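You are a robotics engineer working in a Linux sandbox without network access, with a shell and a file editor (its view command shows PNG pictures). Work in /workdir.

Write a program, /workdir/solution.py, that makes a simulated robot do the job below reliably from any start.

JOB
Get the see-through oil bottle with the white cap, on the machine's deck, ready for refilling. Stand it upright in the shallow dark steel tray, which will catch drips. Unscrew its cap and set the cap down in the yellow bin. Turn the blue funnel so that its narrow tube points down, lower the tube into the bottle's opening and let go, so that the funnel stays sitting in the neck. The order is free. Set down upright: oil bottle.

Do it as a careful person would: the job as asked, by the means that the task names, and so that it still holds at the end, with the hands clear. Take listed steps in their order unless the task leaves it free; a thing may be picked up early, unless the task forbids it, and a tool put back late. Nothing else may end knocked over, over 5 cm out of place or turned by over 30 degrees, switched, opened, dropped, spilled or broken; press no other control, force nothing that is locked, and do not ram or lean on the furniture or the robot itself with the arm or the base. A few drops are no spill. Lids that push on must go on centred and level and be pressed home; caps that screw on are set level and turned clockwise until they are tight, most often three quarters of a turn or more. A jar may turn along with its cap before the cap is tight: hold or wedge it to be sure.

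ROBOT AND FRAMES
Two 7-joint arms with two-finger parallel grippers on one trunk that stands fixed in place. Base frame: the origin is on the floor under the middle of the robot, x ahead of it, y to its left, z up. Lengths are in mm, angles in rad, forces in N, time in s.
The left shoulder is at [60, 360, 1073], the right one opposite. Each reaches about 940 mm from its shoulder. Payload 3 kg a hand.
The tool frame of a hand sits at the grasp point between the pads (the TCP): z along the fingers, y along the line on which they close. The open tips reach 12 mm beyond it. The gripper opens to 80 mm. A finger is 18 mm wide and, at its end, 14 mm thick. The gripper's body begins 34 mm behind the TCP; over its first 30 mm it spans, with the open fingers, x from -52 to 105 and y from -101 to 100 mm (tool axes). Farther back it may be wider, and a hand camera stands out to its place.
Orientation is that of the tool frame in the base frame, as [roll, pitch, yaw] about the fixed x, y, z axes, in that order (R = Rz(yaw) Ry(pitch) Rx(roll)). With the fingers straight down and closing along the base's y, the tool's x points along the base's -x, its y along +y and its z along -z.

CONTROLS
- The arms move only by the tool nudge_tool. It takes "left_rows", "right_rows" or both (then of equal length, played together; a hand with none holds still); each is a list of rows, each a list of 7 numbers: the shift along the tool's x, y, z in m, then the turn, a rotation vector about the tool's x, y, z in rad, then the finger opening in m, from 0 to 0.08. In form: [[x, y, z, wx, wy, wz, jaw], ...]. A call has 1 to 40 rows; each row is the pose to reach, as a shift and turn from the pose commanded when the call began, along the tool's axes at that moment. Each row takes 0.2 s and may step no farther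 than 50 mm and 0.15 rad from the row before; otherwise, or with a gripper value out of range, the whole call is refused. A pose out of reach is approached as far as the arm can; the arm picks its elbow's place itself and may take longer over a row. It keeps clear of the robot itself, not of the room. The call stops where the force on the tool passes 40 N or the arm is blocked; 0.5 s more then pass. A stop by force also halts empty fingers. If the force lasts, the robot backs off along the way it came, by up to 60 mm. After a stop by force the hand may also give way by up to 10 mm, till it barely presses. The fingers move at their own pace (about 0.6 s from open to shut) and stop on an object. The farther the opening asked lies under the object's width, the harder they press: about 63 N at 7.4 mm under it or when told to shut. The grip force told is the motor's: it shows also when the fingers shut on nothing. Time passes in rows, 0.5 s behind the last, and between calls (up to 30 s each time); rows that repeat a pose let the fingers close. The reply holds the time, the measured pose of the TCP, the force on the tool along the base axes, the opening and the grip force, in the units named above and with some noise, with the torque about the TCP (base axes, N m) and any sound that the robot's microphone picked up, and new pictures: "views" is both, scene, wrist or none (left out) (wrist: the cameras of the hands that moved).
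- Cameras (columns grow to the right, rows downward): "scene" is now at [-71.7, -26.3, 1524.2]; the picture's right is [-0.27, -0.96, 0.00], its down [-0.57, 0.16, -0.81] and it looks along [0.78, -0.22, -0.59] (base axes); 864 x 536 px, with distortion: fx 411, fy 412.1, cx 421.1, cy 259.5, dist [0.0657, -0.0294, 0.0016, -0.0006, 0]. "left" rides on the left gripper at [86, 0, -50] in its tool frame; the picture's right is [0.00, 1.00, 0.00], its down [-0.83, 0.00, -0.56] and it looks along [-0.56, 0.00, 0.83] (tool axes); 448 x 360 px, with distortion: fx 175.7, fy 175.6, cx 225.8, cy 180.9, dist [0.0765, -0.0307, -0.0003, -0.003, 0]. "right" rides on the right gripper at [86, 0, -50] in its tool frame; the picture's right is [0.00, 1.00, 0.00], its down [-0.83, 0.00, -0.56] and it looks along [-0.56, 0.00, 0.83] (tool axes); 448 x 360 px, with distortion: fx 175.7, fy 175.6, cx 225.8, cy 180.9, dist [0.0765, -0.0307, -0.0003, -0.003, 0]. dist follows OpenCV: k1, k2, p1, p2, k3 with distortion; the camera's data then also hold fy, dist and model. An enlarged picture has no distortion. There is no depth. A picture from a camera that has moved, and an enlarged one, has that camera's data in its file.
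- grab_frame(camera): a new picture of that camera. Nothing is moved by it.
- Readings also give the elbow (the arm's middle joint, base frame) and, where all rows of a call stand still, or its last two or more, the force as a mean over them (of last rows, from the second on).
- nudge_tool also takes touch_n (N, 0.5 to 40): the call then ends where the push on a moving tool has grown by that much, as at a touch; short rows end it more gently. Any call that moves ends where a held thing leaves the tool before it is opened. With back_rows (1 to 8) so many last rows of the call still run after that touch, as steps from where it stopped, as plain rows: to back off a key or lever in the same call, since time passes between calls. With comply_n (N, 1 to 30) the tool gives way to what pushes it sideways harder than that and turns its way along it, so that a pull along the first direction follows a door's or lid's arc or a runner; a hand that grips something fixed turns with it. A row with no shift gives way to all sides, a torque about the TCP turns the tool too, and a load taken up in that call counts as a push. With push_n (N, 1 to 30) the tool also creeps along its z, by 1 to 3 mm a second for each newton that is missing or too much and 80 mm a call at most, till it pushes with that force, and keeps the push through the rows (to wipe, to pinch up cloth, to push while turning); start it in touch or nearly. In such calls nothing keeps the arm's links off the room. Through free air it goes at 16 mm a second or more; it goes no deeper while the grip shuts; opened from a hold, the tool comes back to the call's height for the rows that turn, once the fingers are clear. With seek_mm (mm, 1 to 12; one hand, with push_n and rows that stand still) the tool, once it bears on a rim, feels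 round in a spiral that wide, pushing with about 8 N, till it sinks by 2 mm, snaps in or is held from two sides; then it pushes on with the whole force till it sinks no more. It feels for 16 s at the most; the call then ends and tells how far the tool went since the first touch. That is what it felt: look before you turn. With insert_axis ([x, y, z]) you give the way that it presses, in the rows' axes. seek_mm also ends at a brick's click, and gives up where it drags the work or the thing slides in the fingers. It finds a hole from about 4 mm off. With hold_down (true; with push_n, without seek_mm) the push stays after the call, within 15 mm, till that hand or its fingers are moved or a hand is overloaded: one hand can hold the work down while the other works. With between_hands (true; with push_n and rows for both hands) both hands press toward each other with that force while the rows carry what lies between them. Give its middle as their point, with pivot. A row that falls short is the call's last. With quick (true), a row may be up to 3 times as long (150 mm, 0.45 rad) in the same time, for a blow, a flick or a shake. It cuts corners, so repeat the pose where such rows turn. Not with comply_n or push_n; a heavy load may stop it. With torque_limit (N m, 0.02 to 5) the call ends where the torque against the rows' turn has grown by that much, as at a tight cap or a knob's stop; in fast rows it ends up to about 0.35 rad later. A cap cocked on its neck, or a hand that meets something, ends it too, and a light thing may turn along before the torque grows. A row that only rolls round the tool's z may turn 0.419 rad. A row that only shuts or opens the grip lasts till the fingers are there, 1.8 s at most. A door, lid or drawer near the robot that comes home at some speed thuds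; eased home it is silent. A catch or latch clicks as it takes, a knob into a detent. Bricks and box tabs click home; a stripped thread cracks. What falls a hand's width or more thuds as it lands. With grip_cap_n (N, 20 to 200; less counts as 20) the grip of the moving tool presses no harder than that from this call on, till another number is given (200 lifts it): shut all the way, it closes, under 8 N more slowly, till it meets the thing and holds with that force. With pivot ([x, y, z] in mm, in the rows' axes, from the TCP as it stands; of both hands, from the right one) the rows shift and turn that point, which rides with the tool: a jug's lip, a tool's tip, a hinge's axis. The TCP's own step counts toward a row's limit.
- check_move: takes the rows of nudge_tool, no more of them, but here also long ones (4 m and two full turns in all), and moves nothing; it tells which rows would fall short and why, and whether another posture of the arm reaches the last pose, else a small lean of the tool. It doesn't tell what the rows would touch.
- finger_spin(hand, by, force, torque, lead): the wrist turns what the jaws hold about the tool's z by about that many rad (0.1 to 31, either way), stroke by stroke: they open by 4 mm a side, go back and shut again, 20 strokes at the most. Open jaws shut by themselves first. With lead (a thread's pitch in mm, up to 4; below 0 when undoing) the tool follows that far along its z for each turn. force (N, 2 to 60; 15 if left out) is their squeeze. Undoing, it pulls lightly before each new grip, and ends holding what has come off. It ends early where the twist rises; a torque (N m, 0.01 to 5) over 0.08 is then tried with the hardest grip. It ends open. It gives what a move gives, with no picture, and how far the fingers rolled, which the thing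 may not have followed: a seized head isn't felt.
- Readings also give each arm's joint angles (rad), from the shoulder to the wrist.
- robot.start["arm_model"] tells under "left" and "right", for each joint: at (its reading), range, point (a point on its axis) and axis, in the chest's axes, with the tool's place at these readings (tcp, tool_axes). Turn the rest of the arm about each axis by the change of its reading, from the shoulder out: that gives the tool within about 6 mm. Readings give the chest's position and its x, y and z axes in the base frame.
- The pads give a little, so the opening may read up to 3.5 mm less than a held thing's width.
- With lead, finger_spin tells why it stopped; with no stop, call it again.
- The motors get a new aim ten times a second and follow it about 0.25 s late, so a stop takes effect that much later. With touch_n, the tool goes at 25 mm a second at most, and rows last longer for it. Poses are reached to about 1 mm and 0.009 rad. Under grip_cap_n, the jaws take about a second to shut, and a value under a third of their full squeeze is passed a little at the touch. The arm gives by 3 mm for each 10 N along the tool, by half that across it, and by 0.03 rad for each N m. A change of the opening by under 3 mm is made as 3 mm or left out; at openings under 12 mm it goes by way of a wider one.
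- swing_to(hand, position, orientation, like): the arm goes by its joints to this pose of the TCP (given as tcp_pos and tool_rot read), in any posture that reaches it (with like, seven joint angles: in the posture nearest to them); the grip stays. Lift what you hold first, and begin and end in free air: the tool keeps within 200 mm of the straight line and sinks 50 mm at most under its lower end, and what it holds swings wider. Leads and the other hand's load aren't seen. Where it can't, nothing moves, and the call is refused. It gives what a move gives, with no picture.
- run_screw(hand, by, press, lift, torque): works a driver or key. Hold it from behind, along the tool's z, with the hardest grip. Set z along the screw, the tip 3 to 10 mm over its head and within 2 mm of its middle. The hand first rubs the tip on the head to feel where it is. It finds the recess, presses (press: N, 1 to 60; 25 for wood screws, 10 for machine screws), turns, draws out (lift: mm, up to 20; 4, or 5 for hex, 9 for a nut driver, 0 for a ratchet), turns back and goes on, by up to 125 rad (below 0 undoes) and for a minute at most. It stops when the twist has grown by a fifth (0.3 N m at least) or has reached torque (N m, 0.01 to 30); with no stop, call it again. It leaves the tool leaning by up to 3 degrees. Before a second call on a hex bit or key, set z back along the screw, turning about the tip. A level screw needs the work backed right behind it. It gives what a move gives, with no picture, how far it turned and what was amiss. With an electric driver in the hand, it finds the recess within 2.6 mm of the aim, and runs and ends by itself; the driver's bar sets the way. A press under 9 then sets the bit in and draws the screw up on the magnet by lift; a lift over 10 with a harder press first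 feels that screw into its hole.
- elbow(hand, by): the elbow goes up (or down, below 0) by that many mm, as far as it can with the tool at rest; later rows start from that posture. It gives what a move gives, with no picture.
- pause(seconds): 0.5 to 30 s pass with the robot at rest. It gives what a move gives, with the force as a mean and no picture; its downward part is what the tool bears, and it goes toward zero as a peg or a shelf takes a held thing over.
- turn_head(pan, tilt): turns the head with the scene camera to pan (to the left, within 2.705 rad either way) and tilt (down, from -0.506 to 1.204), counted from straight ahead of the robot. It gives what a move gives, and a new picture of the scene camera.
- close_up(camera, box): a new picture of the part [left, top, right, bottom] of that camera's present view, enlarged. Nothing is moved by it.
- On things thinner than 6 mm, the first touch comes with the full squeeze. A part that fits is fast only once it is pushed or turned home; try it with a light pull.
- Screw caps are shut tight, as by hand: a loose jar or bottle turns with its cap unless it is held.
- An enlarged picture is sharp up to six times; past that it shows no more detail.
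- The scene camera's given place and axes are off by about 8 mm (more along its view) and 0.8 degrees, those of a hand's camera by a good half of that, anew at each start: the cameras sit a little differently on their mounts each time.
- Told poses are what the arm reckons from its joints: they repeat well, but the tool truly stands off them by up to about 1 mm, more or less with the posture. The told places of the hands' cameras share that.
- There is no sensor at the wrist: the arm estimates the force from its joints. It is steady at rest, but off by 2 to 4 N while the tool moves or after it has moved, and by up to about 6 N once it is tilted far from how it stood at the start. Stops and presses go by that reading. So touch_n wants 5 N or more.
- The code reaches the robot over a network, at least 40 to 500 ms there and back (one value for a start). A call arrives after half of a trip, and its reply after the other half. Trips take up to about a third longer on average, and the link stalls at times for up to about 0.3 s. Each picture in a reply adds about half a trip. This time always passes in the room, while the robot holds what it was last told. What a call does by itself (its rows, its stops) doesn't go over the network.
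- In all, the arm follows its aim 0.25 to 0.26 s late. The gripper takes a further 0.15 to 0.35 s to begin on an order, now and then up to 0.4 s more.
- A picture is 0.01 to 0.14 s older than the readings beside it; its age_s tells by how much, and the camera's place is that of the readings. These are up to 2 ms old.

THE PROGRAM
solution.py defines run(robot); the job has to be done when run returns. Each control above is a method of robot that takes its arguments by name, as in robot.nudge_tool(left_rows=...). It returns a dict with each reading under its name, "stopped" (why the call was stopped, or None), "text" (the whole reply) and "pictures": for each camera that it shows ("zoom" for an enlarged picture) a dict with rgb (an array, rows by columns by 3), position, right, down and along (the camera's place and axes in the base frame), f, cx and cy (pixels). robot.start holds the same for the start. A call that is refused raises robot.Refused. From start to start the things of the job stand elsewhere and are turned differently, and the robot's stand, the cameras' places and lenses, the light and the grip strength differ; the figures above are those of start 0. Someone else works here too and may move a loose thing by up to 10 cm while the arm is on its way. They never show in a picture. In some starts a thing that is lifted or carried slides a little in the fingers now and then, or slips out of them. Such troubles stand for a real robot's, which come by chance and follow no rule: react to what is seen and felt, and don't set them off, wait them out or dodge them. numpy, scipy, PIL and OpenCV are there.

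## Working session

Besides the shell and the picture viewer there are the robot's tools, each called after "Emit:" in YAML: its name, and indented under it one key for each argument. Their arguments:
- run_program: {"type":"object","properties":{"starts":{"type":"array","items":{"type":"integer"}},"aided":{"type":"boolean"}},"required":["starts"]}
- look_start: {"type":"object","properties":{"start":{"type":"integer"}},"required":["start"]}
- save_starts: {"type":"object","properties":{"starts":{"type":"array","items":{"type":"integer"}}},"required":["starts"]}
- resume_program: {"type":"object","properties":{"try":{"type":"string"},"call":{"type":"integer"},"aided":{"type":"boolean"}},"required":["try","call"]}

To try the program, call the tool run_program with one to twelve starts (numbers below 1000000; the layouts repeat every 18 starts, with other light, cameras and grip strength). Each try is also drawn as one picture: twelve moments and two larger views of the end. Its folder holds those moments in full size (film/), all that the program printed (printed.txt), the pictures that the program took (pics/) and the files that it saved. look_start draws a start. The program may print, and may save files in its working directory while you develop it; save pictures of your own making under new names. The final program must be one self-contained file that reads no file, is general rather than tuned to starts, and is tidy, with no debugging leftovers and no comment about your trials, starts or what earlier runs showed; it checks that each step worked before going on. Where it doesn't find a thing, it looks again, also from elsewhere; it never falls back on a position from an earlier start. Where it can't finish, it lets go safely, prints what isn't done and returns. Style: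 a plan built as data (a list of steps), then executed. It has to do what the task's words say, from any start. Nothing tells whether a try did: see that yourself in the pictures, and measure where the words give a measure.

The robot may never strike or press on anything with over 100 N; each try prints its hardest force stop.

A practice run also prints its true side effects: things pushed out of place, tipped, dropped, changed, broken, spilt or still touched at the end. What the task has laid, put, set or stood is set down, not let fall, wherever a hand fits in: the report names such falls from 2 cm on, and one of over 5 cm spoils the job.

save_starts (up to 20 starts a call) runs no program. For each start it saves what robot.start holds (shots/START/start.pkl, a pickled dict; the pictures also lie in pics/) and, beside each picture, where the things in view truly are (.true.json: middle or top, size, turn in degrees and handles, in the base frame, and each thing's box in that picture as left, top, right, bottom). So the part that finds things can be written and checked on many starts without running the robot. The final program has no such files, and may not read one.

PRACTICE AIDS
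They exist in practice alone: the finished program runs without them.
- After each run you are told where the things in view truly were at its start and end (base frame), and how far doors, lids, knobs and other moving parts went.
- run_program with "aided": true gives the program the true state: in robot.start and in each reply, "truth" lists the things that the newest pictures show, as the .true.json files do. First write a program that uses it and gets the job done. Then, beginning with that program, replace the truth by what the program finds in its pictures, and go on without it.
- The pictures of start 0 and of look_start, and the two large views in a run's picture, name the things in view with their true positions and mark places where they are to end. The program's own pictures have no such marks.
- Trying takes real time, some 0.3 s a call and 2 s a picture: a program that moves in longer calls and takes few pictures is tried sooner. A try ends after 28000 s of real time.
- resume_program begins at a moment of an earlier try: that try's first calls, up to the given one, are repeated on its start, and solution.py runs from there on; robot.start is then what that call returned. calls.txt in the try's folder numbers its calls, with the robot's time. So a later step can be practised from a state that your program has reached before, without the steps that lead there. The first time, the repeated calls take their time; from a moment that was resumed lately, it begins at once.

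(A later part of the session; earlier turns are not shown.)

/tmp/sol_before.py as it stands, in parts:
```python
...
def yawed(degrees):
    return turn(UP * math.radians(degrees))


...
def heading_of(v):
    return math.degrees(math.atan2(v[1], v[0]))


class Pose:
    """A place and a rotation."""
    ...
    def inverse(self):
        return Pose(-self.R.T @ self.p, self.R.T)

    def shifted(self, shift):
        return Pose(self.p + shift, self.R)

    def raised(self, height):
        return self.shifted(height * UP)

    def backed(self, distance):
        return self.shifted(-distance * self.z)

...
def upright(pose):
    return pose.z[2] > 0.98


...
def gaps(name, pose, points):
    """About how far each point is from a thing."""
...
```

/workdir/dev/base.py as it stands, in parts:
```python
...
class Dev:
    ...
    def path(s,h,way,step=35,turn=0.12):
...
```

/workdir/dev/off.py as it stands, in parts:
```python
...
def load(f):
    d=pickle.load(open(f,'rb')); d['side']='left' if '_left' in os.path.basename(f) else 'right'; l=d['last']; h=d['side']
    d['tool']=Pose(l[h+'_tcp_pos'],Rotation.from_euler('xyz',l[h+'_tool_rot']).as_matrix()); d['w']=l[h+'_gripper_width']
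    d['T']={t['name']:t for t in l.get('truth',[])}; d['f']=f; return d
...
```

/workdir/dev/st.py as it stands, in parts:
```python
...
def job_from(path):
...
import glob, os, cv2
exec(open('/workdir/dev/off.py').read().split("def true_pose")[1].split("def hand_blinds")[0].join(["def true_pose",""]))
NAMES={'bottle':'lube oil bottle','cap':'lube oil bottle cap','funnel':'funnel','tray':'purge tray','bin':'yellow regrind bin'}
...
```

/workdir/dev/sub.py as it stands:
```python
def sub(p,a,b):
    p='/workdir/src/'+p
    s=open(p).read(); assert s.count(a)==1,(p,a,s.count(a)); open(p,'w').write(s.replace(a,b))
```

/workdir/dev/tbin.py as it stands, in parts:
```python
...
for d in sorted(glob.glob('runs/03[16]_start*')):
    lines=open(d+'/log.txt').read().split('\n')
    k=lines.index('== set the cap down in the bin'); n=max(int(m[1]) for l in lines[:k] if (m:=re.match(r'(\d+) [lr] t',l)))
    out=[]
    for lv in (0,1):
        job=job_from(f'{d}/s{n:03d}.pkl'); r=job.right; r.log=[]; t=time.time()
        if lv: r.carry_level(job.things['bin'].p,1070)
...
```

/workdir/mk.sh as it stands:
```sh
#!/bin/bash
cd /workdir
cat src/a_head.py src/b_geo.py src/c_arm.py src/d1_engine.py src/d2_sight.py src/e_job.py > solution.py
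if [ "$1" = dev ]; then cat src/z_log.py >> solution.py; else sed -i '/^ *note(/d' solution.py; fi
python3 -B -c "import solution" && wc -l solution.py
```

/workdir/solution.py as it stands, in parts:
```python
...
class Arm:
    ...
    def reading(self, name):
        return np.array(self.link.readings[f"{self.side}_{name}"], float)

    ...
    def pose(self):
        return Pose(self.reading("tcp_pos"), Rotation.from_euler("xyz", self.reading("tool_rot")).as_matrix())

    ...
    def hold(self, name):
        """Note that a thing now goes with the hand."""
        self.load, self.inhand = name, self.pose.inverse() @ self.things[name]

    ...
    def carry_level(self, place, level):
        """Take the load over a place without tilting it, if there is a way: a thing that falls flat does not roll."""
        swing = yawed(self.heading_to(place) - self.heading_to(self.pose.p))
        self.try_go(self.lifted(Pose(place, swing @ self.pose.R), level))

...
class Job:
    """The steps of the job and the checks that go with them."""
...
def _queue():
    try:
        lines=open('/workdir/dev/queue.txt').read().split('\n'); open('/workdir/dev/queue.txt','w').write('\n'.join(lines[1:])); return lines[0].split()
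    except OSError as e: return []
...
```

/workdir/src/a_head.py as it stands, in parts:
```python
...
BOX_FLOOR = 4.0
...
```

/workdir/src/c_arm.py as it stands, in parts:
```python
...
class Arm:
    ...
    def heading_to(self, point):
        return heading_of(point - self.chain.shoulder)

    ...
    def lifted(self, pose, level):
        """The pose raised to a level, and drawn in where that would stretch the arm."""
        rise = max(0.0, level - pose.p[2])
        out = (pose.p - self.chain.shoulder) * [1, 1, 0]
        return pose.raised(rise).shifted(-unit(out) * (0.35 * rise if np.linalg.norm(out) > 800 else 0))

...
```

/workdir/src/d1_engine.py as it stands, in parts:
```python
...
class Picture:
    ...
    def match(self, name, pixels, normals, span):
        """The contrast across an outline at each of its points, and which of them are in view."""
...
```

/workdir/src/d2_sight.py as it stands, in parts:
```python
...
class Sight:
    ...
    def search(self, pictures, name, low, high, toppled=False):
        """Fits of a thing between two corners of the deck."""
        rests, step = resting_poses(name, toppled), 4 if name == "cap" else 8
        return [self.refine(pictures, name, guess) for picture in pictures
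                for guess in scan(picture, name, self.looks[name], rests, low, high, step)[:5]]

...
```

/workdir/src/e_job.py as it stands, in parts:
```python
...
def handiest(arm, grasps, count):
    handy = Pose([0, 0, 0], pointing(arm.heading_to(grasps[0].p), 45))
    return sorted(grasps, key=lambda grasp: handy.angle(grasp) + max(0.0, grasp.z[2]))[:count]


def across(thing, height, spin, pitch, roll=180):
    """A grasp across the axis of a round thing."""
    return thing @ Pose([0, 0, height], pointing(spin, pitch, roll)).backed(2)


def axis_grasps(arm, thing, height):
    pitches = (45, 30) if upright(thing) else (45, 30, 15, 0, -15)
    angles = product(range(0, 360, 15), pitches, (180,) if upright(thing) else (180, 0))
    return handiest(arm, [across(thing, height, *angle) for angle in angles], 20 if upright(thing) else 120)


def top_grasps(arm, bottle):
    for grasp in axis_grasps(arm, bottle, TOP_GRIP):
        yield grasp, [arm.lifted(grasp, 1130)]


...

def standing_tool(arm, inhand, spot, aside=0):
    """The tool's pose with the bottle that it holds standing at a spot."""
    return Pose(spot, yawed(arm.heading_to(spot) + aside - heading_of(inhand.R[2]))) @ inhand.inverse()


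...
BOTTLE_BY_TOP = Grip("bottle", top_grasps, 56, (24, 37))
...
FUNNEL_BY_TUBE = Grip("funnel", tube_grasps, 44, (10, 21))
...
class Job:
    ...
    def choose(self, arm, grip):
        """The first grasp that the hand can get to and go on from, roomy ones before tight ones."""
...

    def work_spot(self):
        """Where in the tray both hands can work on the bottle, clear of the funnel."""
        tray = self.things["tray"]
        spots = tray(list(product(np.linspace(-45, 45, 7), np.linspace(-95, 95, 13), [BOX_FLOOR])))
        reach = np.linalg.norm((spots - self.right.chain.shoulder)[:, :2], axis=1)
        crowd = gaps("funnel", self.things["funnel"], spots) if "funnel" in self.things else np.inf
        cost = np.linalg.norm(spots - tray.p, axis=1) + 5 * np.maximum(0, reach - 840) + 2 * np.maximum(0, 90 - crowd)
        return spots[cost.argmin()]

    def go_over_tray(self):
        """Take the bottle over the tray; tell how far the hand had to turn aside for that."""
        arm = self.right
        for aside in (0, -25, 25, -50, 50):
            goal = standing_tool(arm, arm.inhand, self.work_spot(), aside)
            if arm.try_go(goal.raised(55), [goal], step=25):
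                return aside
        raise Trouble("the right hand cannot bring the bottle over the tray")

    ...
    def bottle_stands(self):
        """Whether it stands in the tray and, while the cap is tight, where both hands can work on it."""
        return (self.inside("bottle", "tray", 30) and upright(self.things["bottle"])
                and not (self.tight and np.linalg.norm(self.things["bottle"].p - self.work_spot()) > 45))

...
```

```bash
cd /workdir; python3 -B - <<'E'
import sys; sys.path.insert(0,'dev')
from sub import sub
sub('e_job.py','''    def work_spot(self):
        """Where in the tray both hands can work on the bottle, clear of the funnel."""
        tray = self.things["tray"]
        spots = tray(list(product(np.linspace(-45, 45, 7), np.linspace(-95, 95, 13), [BOX_FLOOR])))
        reach = np.linalg.norm((spots - self.right.chain.shoulder)[:, :2], axis=1)
        crowd = gaps("funnel", self.things["funnel"], spots) if "funnel" in self.things else np.inf
        cost = np.linalg.norm(spots - tray.p, axis=1) + 5 * np.maximum(0, reach - 840) + 2 * np.maximum(0, 90 - crowd)
        return spots[cost.argmin()]

''','')
sub('e_job.py','''def standing_tool(arm, inhand, spot, aside=0):
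    """The tool's pose with the bottle that it holds standing at a spot."""
    return Pose(spot, yawed(arm.heading_to(spot) + aside - heading_of(inhand.R[2]))) @ inhand.inverse()
''','''def work_spot(arm):
    """Where in the tray an arm can best work on the bottle: near the middle, within reach, clear of the funnel."""
    tray, funnel = arm.things["tray"], arm.things.get("funnel")
    spots = tray(list(product(np.linspace(-45, 45, 7), np.linspace(-95, 95, 13), [BOX_FLOOR])))
    stretch = np.interp(np.linalg.norm((spots - arm.chain.shoulder)[:, :2], axis=1), (840, 890, 1200), (0, 250, 5000))
    crowding = 2 * np.maximum(0, 90 - gaps("funnel", funnel, spots)) if funnel else 0
    return spots[(np.linalg.norm(spots - tray.p, axis=1) + stretch + crowding).argmin()]


def standing_tool(arm, inhand, aside=0):
    """The tool's pose with the bottle that it holds standing in the tray."""
    spot = work_spot(arm)
    return Pose(spot, yawed(arm.heading_to(spot) + aside - heading_of(inhand.R[2]))) @ inhand.inverse()
''')
sub('e_job.py','standing_tool(arm, arm.inhand, self.work_spot(), aside)\n            if','standing_tool(arm, arm.inhand, aside)\n            if')
sub('e_job.py','standing_tool(arm, arm.inhand, self.work_spot(), aside)','standing_tool(arm, arm.inhand, aside)')
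sub('e_job.py','self.work_spot())','work_spot(self.right))')
sub('e_job.py','''        yield grasp, [arm.lifted(grasp, 1130)]
''','''        yield grasp, [arm.lifted(grasp, 1130), standing_tool(arm, grasp.inverse() @ bottle).raised(70).backed(-15)]
''')
sub('e_job.py','''    pitches = (45, 30) if upright(thing) else (45, 30, 15, 0, -15)
    angles = product(range(0, 360, 15), pitches, (180,) if upright(thing) else (180, 0))
    return handiest(arm, [across(thing, height, *angle) for angle in angles], 20 if upright(thing) else 120)
''','''    pitches, rolls, count = ((45, 30, 15), [180], 30) if upright(thing) else ((45, 30, 15, 0, -15), (180, 0), 120)
    return handiest(arm, [across(thing, height, *angle) for angle in product(range(0, 360, 15), pitches, rolls)], count)
''')
E
./mk.sh dev
cat > dev/ttop.py <<'E'
import sys,glob,re,time; sys.path.insert(0,'/workdir/dev')
from st import *
np.set_printoptions(precision=0,suppress=True,linewidth=200)
def desc(c): return c and (round(heading_of(c[0].z)),round(math.degrees(math.asin(-c[0].z[2]))))
for d in sorted(glob.glob('runs/036_start*')+glob.glob('runs/045_start28[4-9]')):
    lines=open(d+'/log.txt').read().split('\n')
    k=lines.index('== unscrew the cap'); n=max(int(m[1]) for l in lines[:k] if (m:=re.match(r'(\d+) [lr] t',l)))
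    st=job_from(f'{d}/s{n:03d}.pkl')
    job=job_from(f'{d}/s013.pkl'); job.things.update(st.things)
    m=re.search(r'see bottle x3 ok \S+ \S+ \[([^\]]*)\]','\n'.join(lines)); job.things['bottle']=Pose([float(x) for x in m[1].split()])
    r=job.right; out=[]
    for sh in ([0,0,0],[6,3,0],[40,60,0]):
        job.things['tray']=st.things['tray'].shifted(sh); t=time.time()
        spot=work_spot(r); c=job.choose(r,BOTTLE_BY_TOP)
        out.append((spot[:2],round(np.linalg.norm((spot-r.chain.shoulder)[:2])),desc(c),round(time.time()-t,1)))
    job.things['tray']=st.things['tray']; job.things['bottle']=Pose(work_spot(r))
    print(d[5:],st.things['bottle'].p[:2],*out,'funnel',desc(job.choose(r,FUNNEL_BY_TUBE)))
E
python3 -B dev/ttop.py 2>&1 | sed 's/array//g'
```

```text
1554 solution.py
036_start272 [750. 100.] (([753., 104.]), 835, (0, 45), 0.4) (([759., 107.]), 841, (0, 45), 0.3) (([762., 169.]), 879, (0, 45), 0.3) funnel (15, 45)
036_start273 [788.  51.] (([787.,  51.]), 836, (0, 45), 0.3) (([776.,  68.]), 835, (0, 45), 0.3) (([781.,  92.]), 852, (0, 45), 0.3) funnel (18, 45)
036_start274 [753. 105.] (([752., 106.]), 835, (15, 45), 0.3) (([744., 126.]), 839, (15, 45), 0.3) (([729., 172.]), 855, (15, 45), 0.3) funnel (15, 45)
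036_start275 [796.  56.] (([798.,  56.]), 847, (0, 45), 0.3) (([804.,  59.]), 854, (0, 45), 0.3) (([838., 116.]), 912, (15, 30), 1.1) funnel (15, 45)
036_start276 [782.  33.] (([790.,  42.]), 834, (15, 45), 0.3) (([796.,  45.]), 840, (15, 45), 0.4) (([774., 131.]), 866, (15, 45), 0.3) funnel (15, 45)
036_start277 [730. 134.] (([731., 134.]), 833, (15, 45), 0.3) (([737., 137.]), 840, (15, 45), 0.3) (([708., 199.]), 856, (15, 45), 0.3) funnel (6, 45)
036_start278 [740. 130.] (([742., 131.]), 840, (15, 45), 0.3) (([748., 118.]), 838, (15, 45), 0.3) (([783., 111.]), 863, (15, 45), 0.3) funnel (27, 45)
036_start279 [771.  75.] (([773.,  76.]), 835, (30, 45), 0.3) (([780.,  64.]), 835, (30, 45), 0.3) (([798., 120.]), 880, (30, 45), 0.3) funnel (18, 45)
036_start280 [731. 148.] (([728., 147.]), 839, (15, 45), 0.3) (([736., 135.]), 838, (15, 45), 0.3) (([710., 168.]), 837, (15, 45), 0.3) funnel (30, 45)
036_start281 [742. 124.] (([746., 122.]), 839, (0, 45), 0.4) (([752., 109.]), 837, (0, 45), 0.3) (([786., 166.]), 897, (0, 45), 0.3) funnel (12, 45)
036_start282 [796. 127.] (([797., 128.]), 884, (15, 45), 0.3) (([803., 131.]), 890, (15, 45), 0.3) (([837., 188.]), 951, None, 0.3) funnel (30, 45)
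036_start283 [791.  60.] (([793.,  61.]), 845, (0, 45), 0.3) (([799.,  64.]), 852, (0, 45), 0.3) (([833., 121.]), 910, (15, 30), 2.0) funnel (15, 45)
045_start284 [839.  46.] (([848.,  51.]), 889, (15, 45), 0.3) (([854.,  38.]), 888, (15, 45), 0.3) (([889.,  63.]), 930, None, 0.3) funnel (15, 45)
045_start285 [792.  58.] (([795.,  58.]), 845, (15, 45), 0.3) (([801.,  61.]), 852, (15, 45), 0.3) (([835., 118.]), 910, (15, 30), 0.3) funnel (15, 45)
045_start286 [733. 146.] (([730., 144.]), 838, (0, 30), 0.3) (([737., 132.]), 837, (0, 30), 0.3) (([755., 188.]), 885, (0, 30), 0.3) funnel (15, 45)
045_start287 [792.  52.] (([798.,  51.]), 845, (15, 45), 0.3) (([804.,  38.]), 844, (15, 45), 0.3) (([838.,  63.]), 886, (15, 45), 0.3) funnel (15, 45)
045_start288 [847.  97.] (([848.,  52.]), 889, (15, 45), 0.3) (([854.,  55.]), 896, (15, 45), 0.3) (([888., 112.]), 953, None, 0.3) funnel (30, 45)
045_start289 [750.  80.] (([749.,  80.]), 818, (15, 45), 0.3) (([755.,  83.]), 825, (15, 45), 0.3) (([742., 126.]), 837, (15, 45), 0.3) funnel (21, 45)
```

```bash
cd /workdir; cat > dev/sliptest.py <<'E'

def run(robot):
    import pickle
    q=_queue()
    jaw,z,dx=map(float,q)
    d=pickle.load(open('/workdir/runs/045_start293/s085.pkl','rb')); d0=pickle.load(open('/workdir/runs/045_start293/s000.pkl','rb'))
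    now=dict(robot.start); robot.start=d0['readings']
    job=Job(robot); job.link.readings.update(now); job.things.update({k:Pose(*v) for k,v in d['things'].items()})
    for a in job.arms: a.aim=a.pose; a.jaw=d['arms'][a.side]['jaw']
    r=job.right; r.hold('cap'); r.jaw=jaw
    try:
        r.carry_level(job.things['bin'].p+[dx,0,0],z)
    except Trouble as e: print(e)
    print(q,r.pose.p,r.width,r.reading('grasp_force'))
    for k in range(3):
        rep=robot.nudge_tool(left_rows=[[0,0,0,0,0,0,0.08]],views='scene')
        print(rep['clock'],[ (t['centre'],t['tilt']) for t in rep['truth'] if t['name'].endswith('cap')])
E
./mk.sh dev; cat dev/sliptest.py >> solution.py; printf '0 1070 0\n30 1070 0\n0 1070 10\n30 1070 10\n' > dev/queue.txt
```

```text
1554 solution.py
```

Emit:
resume_program:
  try: "045_start293"
  call: 85
  aided: true

```text
start 293: the program ran to its end; ended at 194 s after 4 calls; force stops 0; side effects: oil bottle/cap on the floor; picture: runs/046_start293/film.png
truly, at the start (base frame, mm): lube oil bottle middle [793.0, -277.0, 959.0], turned -95.0 degrees; purge tray middle [840.0, 150.0, 880.0], turned 0.0 degrees; yellow regrind bin middle [804.0, -458.0, 910.0], turned 115.0 degrees; funnel middle [945.0, -158.0, 922.0], turned -136.0 degrees; oil bottle top [793.0, -277.0, 864.0], turned -95.0 degrees; lube oil bottle cap middle [793.0, -277.0, 1053.0], turned -95.0 degrees
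truly, at the end (base frame, mm): lube oil bottle middle [792.0, 51.0, 963.0], turned -66.0 degrees; purge tray middle [840.0, 150.0, 880.0], turned 0.0 degrees; yellow regrind bin middle [804.0, -458.0, 910.0], turned 115.0 degrees; funnel middle [945.0, -158.0, 922.0], turned -136.0 degrees; oil bottle top [792.0, 51.0, 868.0], turned -66.0 degrees
the cap has slipped out of the right hand
['0', '1070', '0'] [ 797.6 -352.3 1082.2] 0.0 46.1
192.3 []
193.2 []
194.1 []
```

Emit:
resume_program:
  try: "045_start293"
  call: 85
  aided: true

```text
start 293: the program ran to its end; ended at 195 s after 4 calls; force stops 0; side effects: oil bottle/cap is still touched; picture: runs/047_start293/film.png
truly, at the start (base frame, mm): lube oil bottle middle [793.0, -277.0, 959.0], turned -95.0 degrees; purge tray middle [840.0, 150.0, 880.0], turned 0.0 degrees; yellow regrind bin middle [804.0, -458.0, 910.0], turned 115.0 degrees; funnel middle [945.0, -158.0, 922.0], turned -136.0 degrees; oil bottle top [793.0, -277.0, 864.0], turned -95.0 degrees; lube oil bottle cap middle [793.0, -277.0, 1053.0], turned -95.0 degrees
truly, at the end (base frame, mm): lube oil bottle middle [792.0, 51.0, 963.0], turned -66.0 degrees; purge tray middle [840.0, 150.0, 880.0], turned 0.0 degrees; yellow regrind bin middle [804.0, -458.0, 910.0], turned 115.0 degrees; funnel middle [945.0, -158.0, 922.0], turned -136.0 degrees; oil bottle top [792.0, 51.0, 868.0], turned -66.0 degrees; lube oil bottle cap middle [803.0, -457.0, 1066.0], turned -146.0 degrees
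['30', '1070', '0'] [ 801.4 -458.1 1069. ] 33.0 20.5
192.8 [([803.0, -458.0, 1066.0], 1)]
193.7 [([803.0, -457.0, 1066.0], 1)]
194.6 [([803.0, -457.0, 1066.0], 1)]
```

Emit:
resume_program:
  try: "045_start293"
  call: 85
  aided: true

```text
start 293: the program ran to its end; ended at 193 s after 4 calls; force stops 0; side effects: none; picture: runs/048_start293/film.png
truly, at the start (base frame, mm): lube oil bottle middle [793.0, -277.0, 959.0], turned -95.0 degrees; purge tray middle [840.0, 150.0, 880.0], turned 0.0 degrees; yellow regrind bin middle [804.0, -458.0, 910.0], turned 115.0 degrees; funnel middle [945.0, -158.0, 922.0], turned -136.0 degrees; oil bottle top [793.0, -277.0, 864.0], turned -95.0 degrees; lube oil bottle cap middle [793.0, -277.0, 1053.0], turned -95.0 degrees
truly, at the end (base frame, mm): lube oil bottle middle [792.0, 51.0, 963.0], turned -66.0 degrees; purge tray middle [840.0, 150.0, 880.0], turned 0.0 degrees; yellow regrind bin middle [804.0, -458.0, 910.0], turned 115.0 degrees; funnel middle [945.0, -158.0, 922.0], turned -136.0 degrees; oil bottle top [792.0, 51.0, 868.0], turned -66.0 degrees; injection unit middle [1214.0, -168.0, 1253.0], slid to 0.0 (shut 0.0, open 240.0)
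truly, parts that move: injection unit slides from 0 (shut) to 240 (open) mm: 0 at the start, 0 to 0 on the way, 0 at the end
the cap has slipped out of the right hand
['0', '1070', '10'] [ 795.8 -209.8 1098.9] 0.0 46.1
191.3 []
192.2 []
193.2 []
```

Emit:
resume_program:
  try: "045_start293"
  call: 85
  aided: true

```text
start 293: the program ran to its end; ended at 195 s after 4 calls; force stops 0; side effects: oil bottle/cap is still touched; picture: runs/049_start293/film.png
truly, at the start (base frame, mm): lube oil bottle middle [793.0, -277.0, 959.0], turned -95.0 degrees; purge tray middle [840.0, 150.0, 880.0], turned 0.0 degrees; yellow regrind bin middle [804.0, -458.0, 910.0], turned 115.0 degrees; funnel middle [945.0, -158.0, 922.0], turned -136.0 degrees; oil bottle top [793.0, -277.0, 864.0], turned -95.0 degrees; lube oil bottle cap middle [793.0, -277.0, 1053.0], turned -95.0 degrees
truly, at the end (base frame, mm): lube oil bottle middle [792.0, 51.0, 963.0], turned -66.0 degrees; purge tray middle [840.0, 150.0, 880.0], turned 0.0 degrees; yellow regrind bin middle [804.0, -458.0, 910.0], turned 115.0 degrees; funnel middle [945.0, -158.0, 922.0], turned -136.0 degrees; oil bottle top [792.0, 51.0, 868.0], turned -66.0 degrees; lube oil bottle cap middle [813.0, -458.0, 1066.0], turned -146.0 degrees
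['30', '1070', '10'] [ 811.8 -459.1 1069.7] 33.0 20.9
192.9 [([813.0, -458.0, 1066.0], 1)]
193.8 [([813.0, -458.0, 1066.0], 1)]
194.7 [([813.0, -458.0, 1066.0], 1)]
```

```bash
cd /workdir; : > dev/queue.txt; ./mk.sh dev
```

```text
1554 solution.py
```

Emit:
run_program:
  starts: [288,306,324,295,296,297,298,299,300,301,302,303]
  aided: true

```text
start 288: the program ran to its end; ended at 303 s after 139 calls; force stops 0; side effects: none; picture: runs/050_start288/film.png
truly, at the start (base frame, mm): lube oil bottle middle [868.0, -199.0, 959.0], turned -148.0 degrees; purge tray middle [890.0, 150.0, 880.0], turned 0.0 degrees; yellow regrind bin middle [863.0, -490.0, 910.0], turned -123.0 degrees; funnel middle [860.0, -70.0, 922.0], turned -90.0 degrees; oil bottle top [868.0, -199.0, 864.0], turned -148.0 degrees; lube oil bottle cap middle [868.0, -199.0, 1053.0], turned -148.0 degrees
truly, at the end (base frame, mm): lube oil bottle middle [844.0, 50.0, 963.0], turned -133.0 degrees; purge tray middle [890.0, 150.0, 880.0], turned 0.0 degrees; yellow regrind bin middle [863.0, -490.0, 910.0], turned -123.0 degrees; funnel middle [834.0, 51.0, 1070.0], turned 179.0 degrees; oil bottle top [844.0, 50.0, 868.0], turned -133.0 degrees
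truly, parts that move: injection unit slides from 0 (shut) to 240 (open) mm: 0 at the start, 0 to 0 on the way, 0 at the end
Done.

start 306: the program ran to its end; ended at 313 s after 139 calls; force stops 0; side effects: none; picture: runs/050_start306/film.png
truly, at the start (base frame, mm): lube oil bottle middle [868.0, -199.0, 959.0], turned -148.0 degrees; purge tray middle [890.0, 150.0, 880.0], turned 0.0 degrees; yellow regrind bin middle [863.0, -490.0, 910.0], turned -123.0 degrees; funnel middle [860.0, -70.0, 922.0], turned -90.0 degrees; oil bottle top [868.0, -199.0, 864.0], turned -148.0 degrees; lube oil bottle cap middle [868.0, -199.0, 1053.0], turned -148.0 degrees
truly, at the end (base frame, mm): lube oil bottle middle [847.0, 52.0, 963.0], turned -134.0 degrees; purge tray middle [890.0, 150.0, 880.0], turned 0.0 degrees; yellow regrind bin middle [863.0, -490.0, 910.0], turned -123.0 degrees; funnel middle [837.0, 51.0, 1070.0], turned -177.0 degrees; oil bottle top [847.0, 52.0, 868.0], turned -134.0 degrees
truly, parts that move: injection unit slides from 0 (shut) to 240 (open) mm: 0 at the start, 0 to 0 on the way, 0 at the end
Done.

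start 324: the program ran to its end; ended at 399 s after 154 calls; force stops 0; side effects: none; picture: runs/050_start324/film.png
truly, at the start (base frame, mm): lube oil bottle middle [868.0, -199.0, 959.0], turned -148.0 degrees; purge tray middle [890.0, 150.0, 880.0], turned 0.0 degrees; yellow regrind bin middle [863.0, -490.0, 910.0], turned -123.0 degrees; funnel middle [860.0, -70.0, 922.0], turned -90.0 degrees; oil bottle top [868.0, -199.0, 864.0], turned -148.0 degrees; lube oil bottle cap middle [868.0, -199.0, 1053.0], turned -148.0 degrees
truly, at the end (base frame, mm): lube oil bottle middle [848.0, 56.0, 963.0], turned -135.0 degrees; purge tray middle [890.0, 150.0, 880.0], turned 0.0 degrees; yellow regrind bin middle [863.0, -490.0, 910.0], turned -123.0 degrees; funnel middle [838.0, 53.0, 1070.0], turned -166.0 degrees; oil bottle top [848.0, 56.0, 868.0], turned -135.0 degrees
truly, parts that move: injection unit slides from 0 (shut) to 240 (open) mm: 0 at the start, 0 to 0 on the way, 0 at the end
Done.

start 295: the program ran to its end; ended at 290 s after 132 calls; force stops 0; side effects: none; picture: runs/050_start295/film.png
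truly, at the start (base frame, mm): lube oil bottle middle [675.0, -261.0, 959.0], turned -45.0 degrees; purge tray middle [772.0, 174.0, 880.0], turned -95.0 degrees; yellow regrind bin middle [832.0, -497.0, 910.0], turned 50.0 degrees; funnel middle [900.0, -158.0, 922.0], turned 94.0 degrees; oil bottle top [675.0, -261.0, 864.0], turned -45.0 degrees; lube oil bottle cap middle [675.0, -261.0, 1053.0], turned -45.0 degrees
truly, at the end (base frame, mm): lube oil bottle middle [730.0, 130.0, 963.0], turned -24.0 degrees; purge tray middle [772.0, 174.0, 880.0], turned -95.0 degrees; yellow regrind bin middle [832.0, -497.0, 910.0], turned 50.0 degrees; funnel middle [737.0, 123.0, 1071.0], turned -42.0 degrees; oil bottle top [730.0, 130.0, 868.0], turned -24.0 degrees; work gloves middle [768.0, 448.0, 873.0], turned -85.0 degrees
truly, parts that move: injection unit slides from 0 (shut) to 240 (open) mm: 0 at the start, 0 to 0 on the way, 0 at the end
Done.

start 296: the program ran to its end; ended at 318 s after 143 calls; force stops 0; side effects: none; picture: runs/050_start296/film.png
truly, at the start (base frame, mm): lube oil bottle middle [909.0, -129.0, 959.0], turned -6.0 degrees; purge tray middle [790.0, 150.0, 880.0], turned 0.0 degrees; yellow regrind bin middle [805.0, -499.0, 910.0], turned -74.0 degrees; funnel middle [760.0, -70.0, 922.0], turned -90.0 degrees; oil bottle top [909.0, -129.0, 864.0], turned -6.0 degrees
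truly, at the end (base frame, mm): lube oil bottle middle [743.0, 118.0, 963.0], turned 10.0 degrees; purge tray middle [790.0, 150.0, 880.0], turned 0.0 degrees; yellow regrind bin middle [805.0, -499.0, 910.0], turned -74.0 degrees; funnel middle [743.0, 128.0, 1070.0], turned 89.0 degrees; oil bottle top [743.0, 118.0, 868.0], turned 10.0 degrees; work gloves middle [768.0, 448.0, 873.0], turned -85.0 degrees
truly, parts that move: injection unit slides from 0 (shut) to 240 (open) mm: 0 at the start, 0 to 0 on the way, 0 at the end
Done.

start 297: the program ran to its end; ended at 278 s after 135 calls; force stops 0; side effects: none; picture: runs/050_start297/film.png
truly, at the start (base frame, mm): lube oil bottle middle [692.0, -79.0, 959.0], turned 68.0 degrees; purge tray middle [851.0, 109.0, 880.0], turned -86.0 degrees; yellow regrind bin middle [744.0, -347.0, 910.0], turned -5.0 degrees; funnel middle [877.0, -119.0, 922.0], turned -29.0 degrees; oil bottle top [692.0, -79.0, 864.0], turned 68.0 degrees; lube oil bottle cap middle [692.0, -79.0, 1053.0], turned 68.0 degrees
truly, at the end (base frame, mm): lube oil bottle middle [787.0, 63.0, 963.0], turned 67.0 degrees; purge tray middle [851.0, 109.0, 880.0], turned -86.0 degrees; yellow regrind bin middle [744.0, -347.0, 910.0], turned -5.0 degrees; funnel middle [789.0, 73.0, 1070.0], turned 73.0 degrees; oil bottle top [787.0, 63.0, 868.0], turned 67.0 degrees; work gloves middle [768.0, 448.0, 873.0], turned -85.0 degrees
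truly, parts that move: injection unit slides from 0 (shut) to 240 (open) mm: 0 at the start, 0 to 0 on the way, 0 at the end
Done.

start 298: the program ran to its end; ended at 293 s after 136 calls; force stops 0; side effects: none; picture: runs/050_start298/film.png
truly, at the start (base frame, mm): lube oil bottle middle [900.0, -132.0, 959.0], turned 120.0 degrees; purge tray middle [760.0, 165.0, 880.0], turned -81.0 degrees; yellow regrind bin middle [742.0, -408.0, 910.0], turned 124.0 degrees; funnel middle [760.0, -70.0, 922.0], turned -90.0 degrees; oil bottle top [900.0, -132.0, 864.0], turned 120.0 degrees; lube oil bottle cap middle [900.0, -132.0, 1053.0], turned 120.0 degrees
truly, at the end (base frame, mm): lube oil bottle middle [717.0, 139.0, 963.0], turned 144.0 degrees; purge tray middle [760.0, 165.0, 880.0], turned -81.0 degrees; yellow regrind bin middle [742.0, -408.0, 910.0], turned 124.0 degrees; funnel middle [707.0, 139.0, 1070.0], turned 177.0 degrees; oil bottle top [717.0, 139.0, 868.0], turned 144.0 degrees; work gloves middle [768.0, 448.0, 873.0], turned -85.0 degrees; lube oil bottle cap middle [771.0, -462.0, 872.0], turned -146.0 degrees
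truly, parts that move: injection unit slides from 0 (shut) to 240 (open) mm: 0 at the start, 0 to 0 on the way, 0 at the end
Done.

start 299: the program ran to its end; ended at 307 s after 139 calls; force stops 0; side effects: none; picture: runs/050_start299/film.png
truly, at the start (base frame, mm): lube oil bottle middle [743.0, -326.0, 959.0], turned -16.0 degrees; purge tray middle [790.0, 200.0, 880.0], turned 0.0 degrees; yellow regrind bin middle [760.0, -529.0, 910.0], turned 32.0 degrees; funnel middle [766.0, -135.0, 922.0], turned 118.0 degrees; oil bottle top [743.0, -326.0, 864.0], turned -16.0 degrees; lube oil bottle cap middle [743.0, -326.0, 1053.0], turned -16.0 degrees
truly, at the end (base frame, mm): lube oil bottle middle [743.0, 121.0, 963.0], turned 17.0 degrees; purge tray middle [790.0, 200.0, 880.0], turned 0.0 degrees; yellow regrind bin middle [760.0, -529.0, 910.0], turned 32.0 degrees; funnel middle [746.0, 111.0, 1070.0], turned -73.0 degrees; oil bottle top [743.0, 121.0, 868.0], turned 17.0 degrees; lube oil bottle cap middle [706.0, -547.0, 872.0], turned -111.0 degrees; work gloves middle [768.0, 498.0, 873.0], turned -85.0 degrees
Done.

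start 300: the program ran to its end; ended at 357 s after 140 calls; force stops 0; side effects: none; picture: runs/050_start300/film.png
truly, at the start (base frame, mm): lube oil bottle middle [948.0, -171.0, 959.0], turned 87.0 degrees; purge tray middle [891.0, 176.0, 880.0], turned -87.0 degrees; yellow regrind bin middle [828.0, -356.0, 910.0], turned 97.0 degrees; funnel middle [810.0, -20.0, 922.0], turned -90.0 degrees; oil bottle top [948.0, -171.0, 864.0], turned 87.0 degrees
truly, at the end (base frame, mm): lube oil bottle middle [794.0, 124.0, 963.0], turned 105.0 degrees; purge tray middle [891.0, 176.0, 880.0], turned -87.0 degrees; yellow regrind bin middle [828.0, -356.0, 910.0], turned 97.0 degrees; funnel middle [784.0, 123.0, 1070.0], turned -178.0 degrees; oil bottle top [794.0, 124.0, 868.0], turned 105.0 degrees
truly, parts that move: injection unit slides from 0 (shut) to 240 (open) mm: 0 at the start, 0 to 0 on the way, 0 at the end
Done.

start 301: the program ran to its end; ended at 297 s after 140 calls; force stops 0; side effects: none; picture: runs/050_start301/film.png
truly, at the start (base frame, mm): lube oil bottle middle [778.0, -368.0, 959.0], turned -9.0 degrees; purge tray middle [840.0, 150.0, 880.0], turned 0.0 degrees; yellow regrind bin middle [941.0, -451.0, 910.0], turned 79.0 degrees; funnel middle [941.0, -236.0, 922.0], turned 39.0 degrees; oil bottle top [778.0, -368.0, 864.0], turned -9.0 degrees; lube oil bottle cap middle [778.0, -368.0, 1053.0], turned -9.0 degrees
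truly, at the end (base frame, mm): lube oil bottle middle [798.0, 54.0, 963.0], turned 20.0 degrees; purge tray middle [840.0, 150.0, 880.0], turned 0.0 degrees; yellow regrind bin middle [941.0, -451.0, 910.0], turned 79.0 degrees; funnel middle [808.0, 54.0, 1070.0], turned 0.0 degrees; oil bottle top [798.0, 54.0, 868.0], turned 20.0 degrees
truly, parts that move: injection unit slides from 0 (shut) to 240 (open) mm: 0 at the start, 0 to 0 on the way, 0 at the end
Done.

start 302: the program ran to its end; ended at 366 s after 146 calls; force stops 0; side effects: none; picture: runs/050_start302/film.png
truly, at the start (base frame, mm): lube oil bottle middle [810.0, -251.0, 959.0], turned 126.0 degrees; purge tray middle [890.0, 100.0, 880.0], turned 0.0 degrees; yellow regrind bin middle [919.0, -591.0, 910.0], turned -45.0 degrees; funnel middle [860.0, -120.0, 922.0], turned -90.0 degrees; oil bottle top [810.0, -251.0, 864.0], turned 126.0 degrees; lube oil bottle cap middle [810.0, -251.0, 1053.0], turned 126.0 degrees
truly, at the end (base frame, mm): lube oil bottle middle [846.0, 37.0, 963.0], turned 139.0 degrees; purge tray middle [890.0, 100.0, 880.0], turned 0.0 degrees; yellow regrind bin middle [919.0, -591.0, 910.0], turned -45.0 degrees; funnel middle [847.0, 47.0, 1070.0], turned 84.0 degrees; oil bottle top [846.0, 37.0, 868.0], turned 139.0 degrees
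Done.

start 303: the program ran to its end; ended at 290 s after 133 calls; force stops 0; side effects: none; picture: runs/050_start303/film.png
truly, at the start (base frame, mm): lube oil bottle middle [888.0, -201.0, 959.0], turned -73.0 degrees; purge tray middle [840.0, 150.0, 880.0], turned 0.0 degrees; yellow regrind bin middle [916.0, -460.0, 910.0], turned 8.0 degrees; funnel middle [746.0, -148.0, 922.0], turned 89.0 degrees; oil bottle top [888.0, -201.0, 864.0], turned -73.0 degrees; lube oil bottle cap middle [888.0, -201.0, 1053.0], turned -73.0 degrees
truly, at the end (base frame, mm): lube oil bottle middle [793.0, 54.0, 963.0], turned -56.0 degrees; purge tray middle [840.0, 150.0, 880.0], turned 0.0 degrees; yellow regrind bin middle [916.0, -460.0, 910.0], turned 8.0 degrees; funnel middle [800.0, 46.0, 1070.0], turned -48.0 degrees; oil bottle top [793.0, 54.0, 868.0], turned -56.0 degrees
truly, parts that move: injection unit slides from 0 (shut) to 240 (open) mm: 0 at the start, 0 to 0 on the way, 0 at the end
Done.
```

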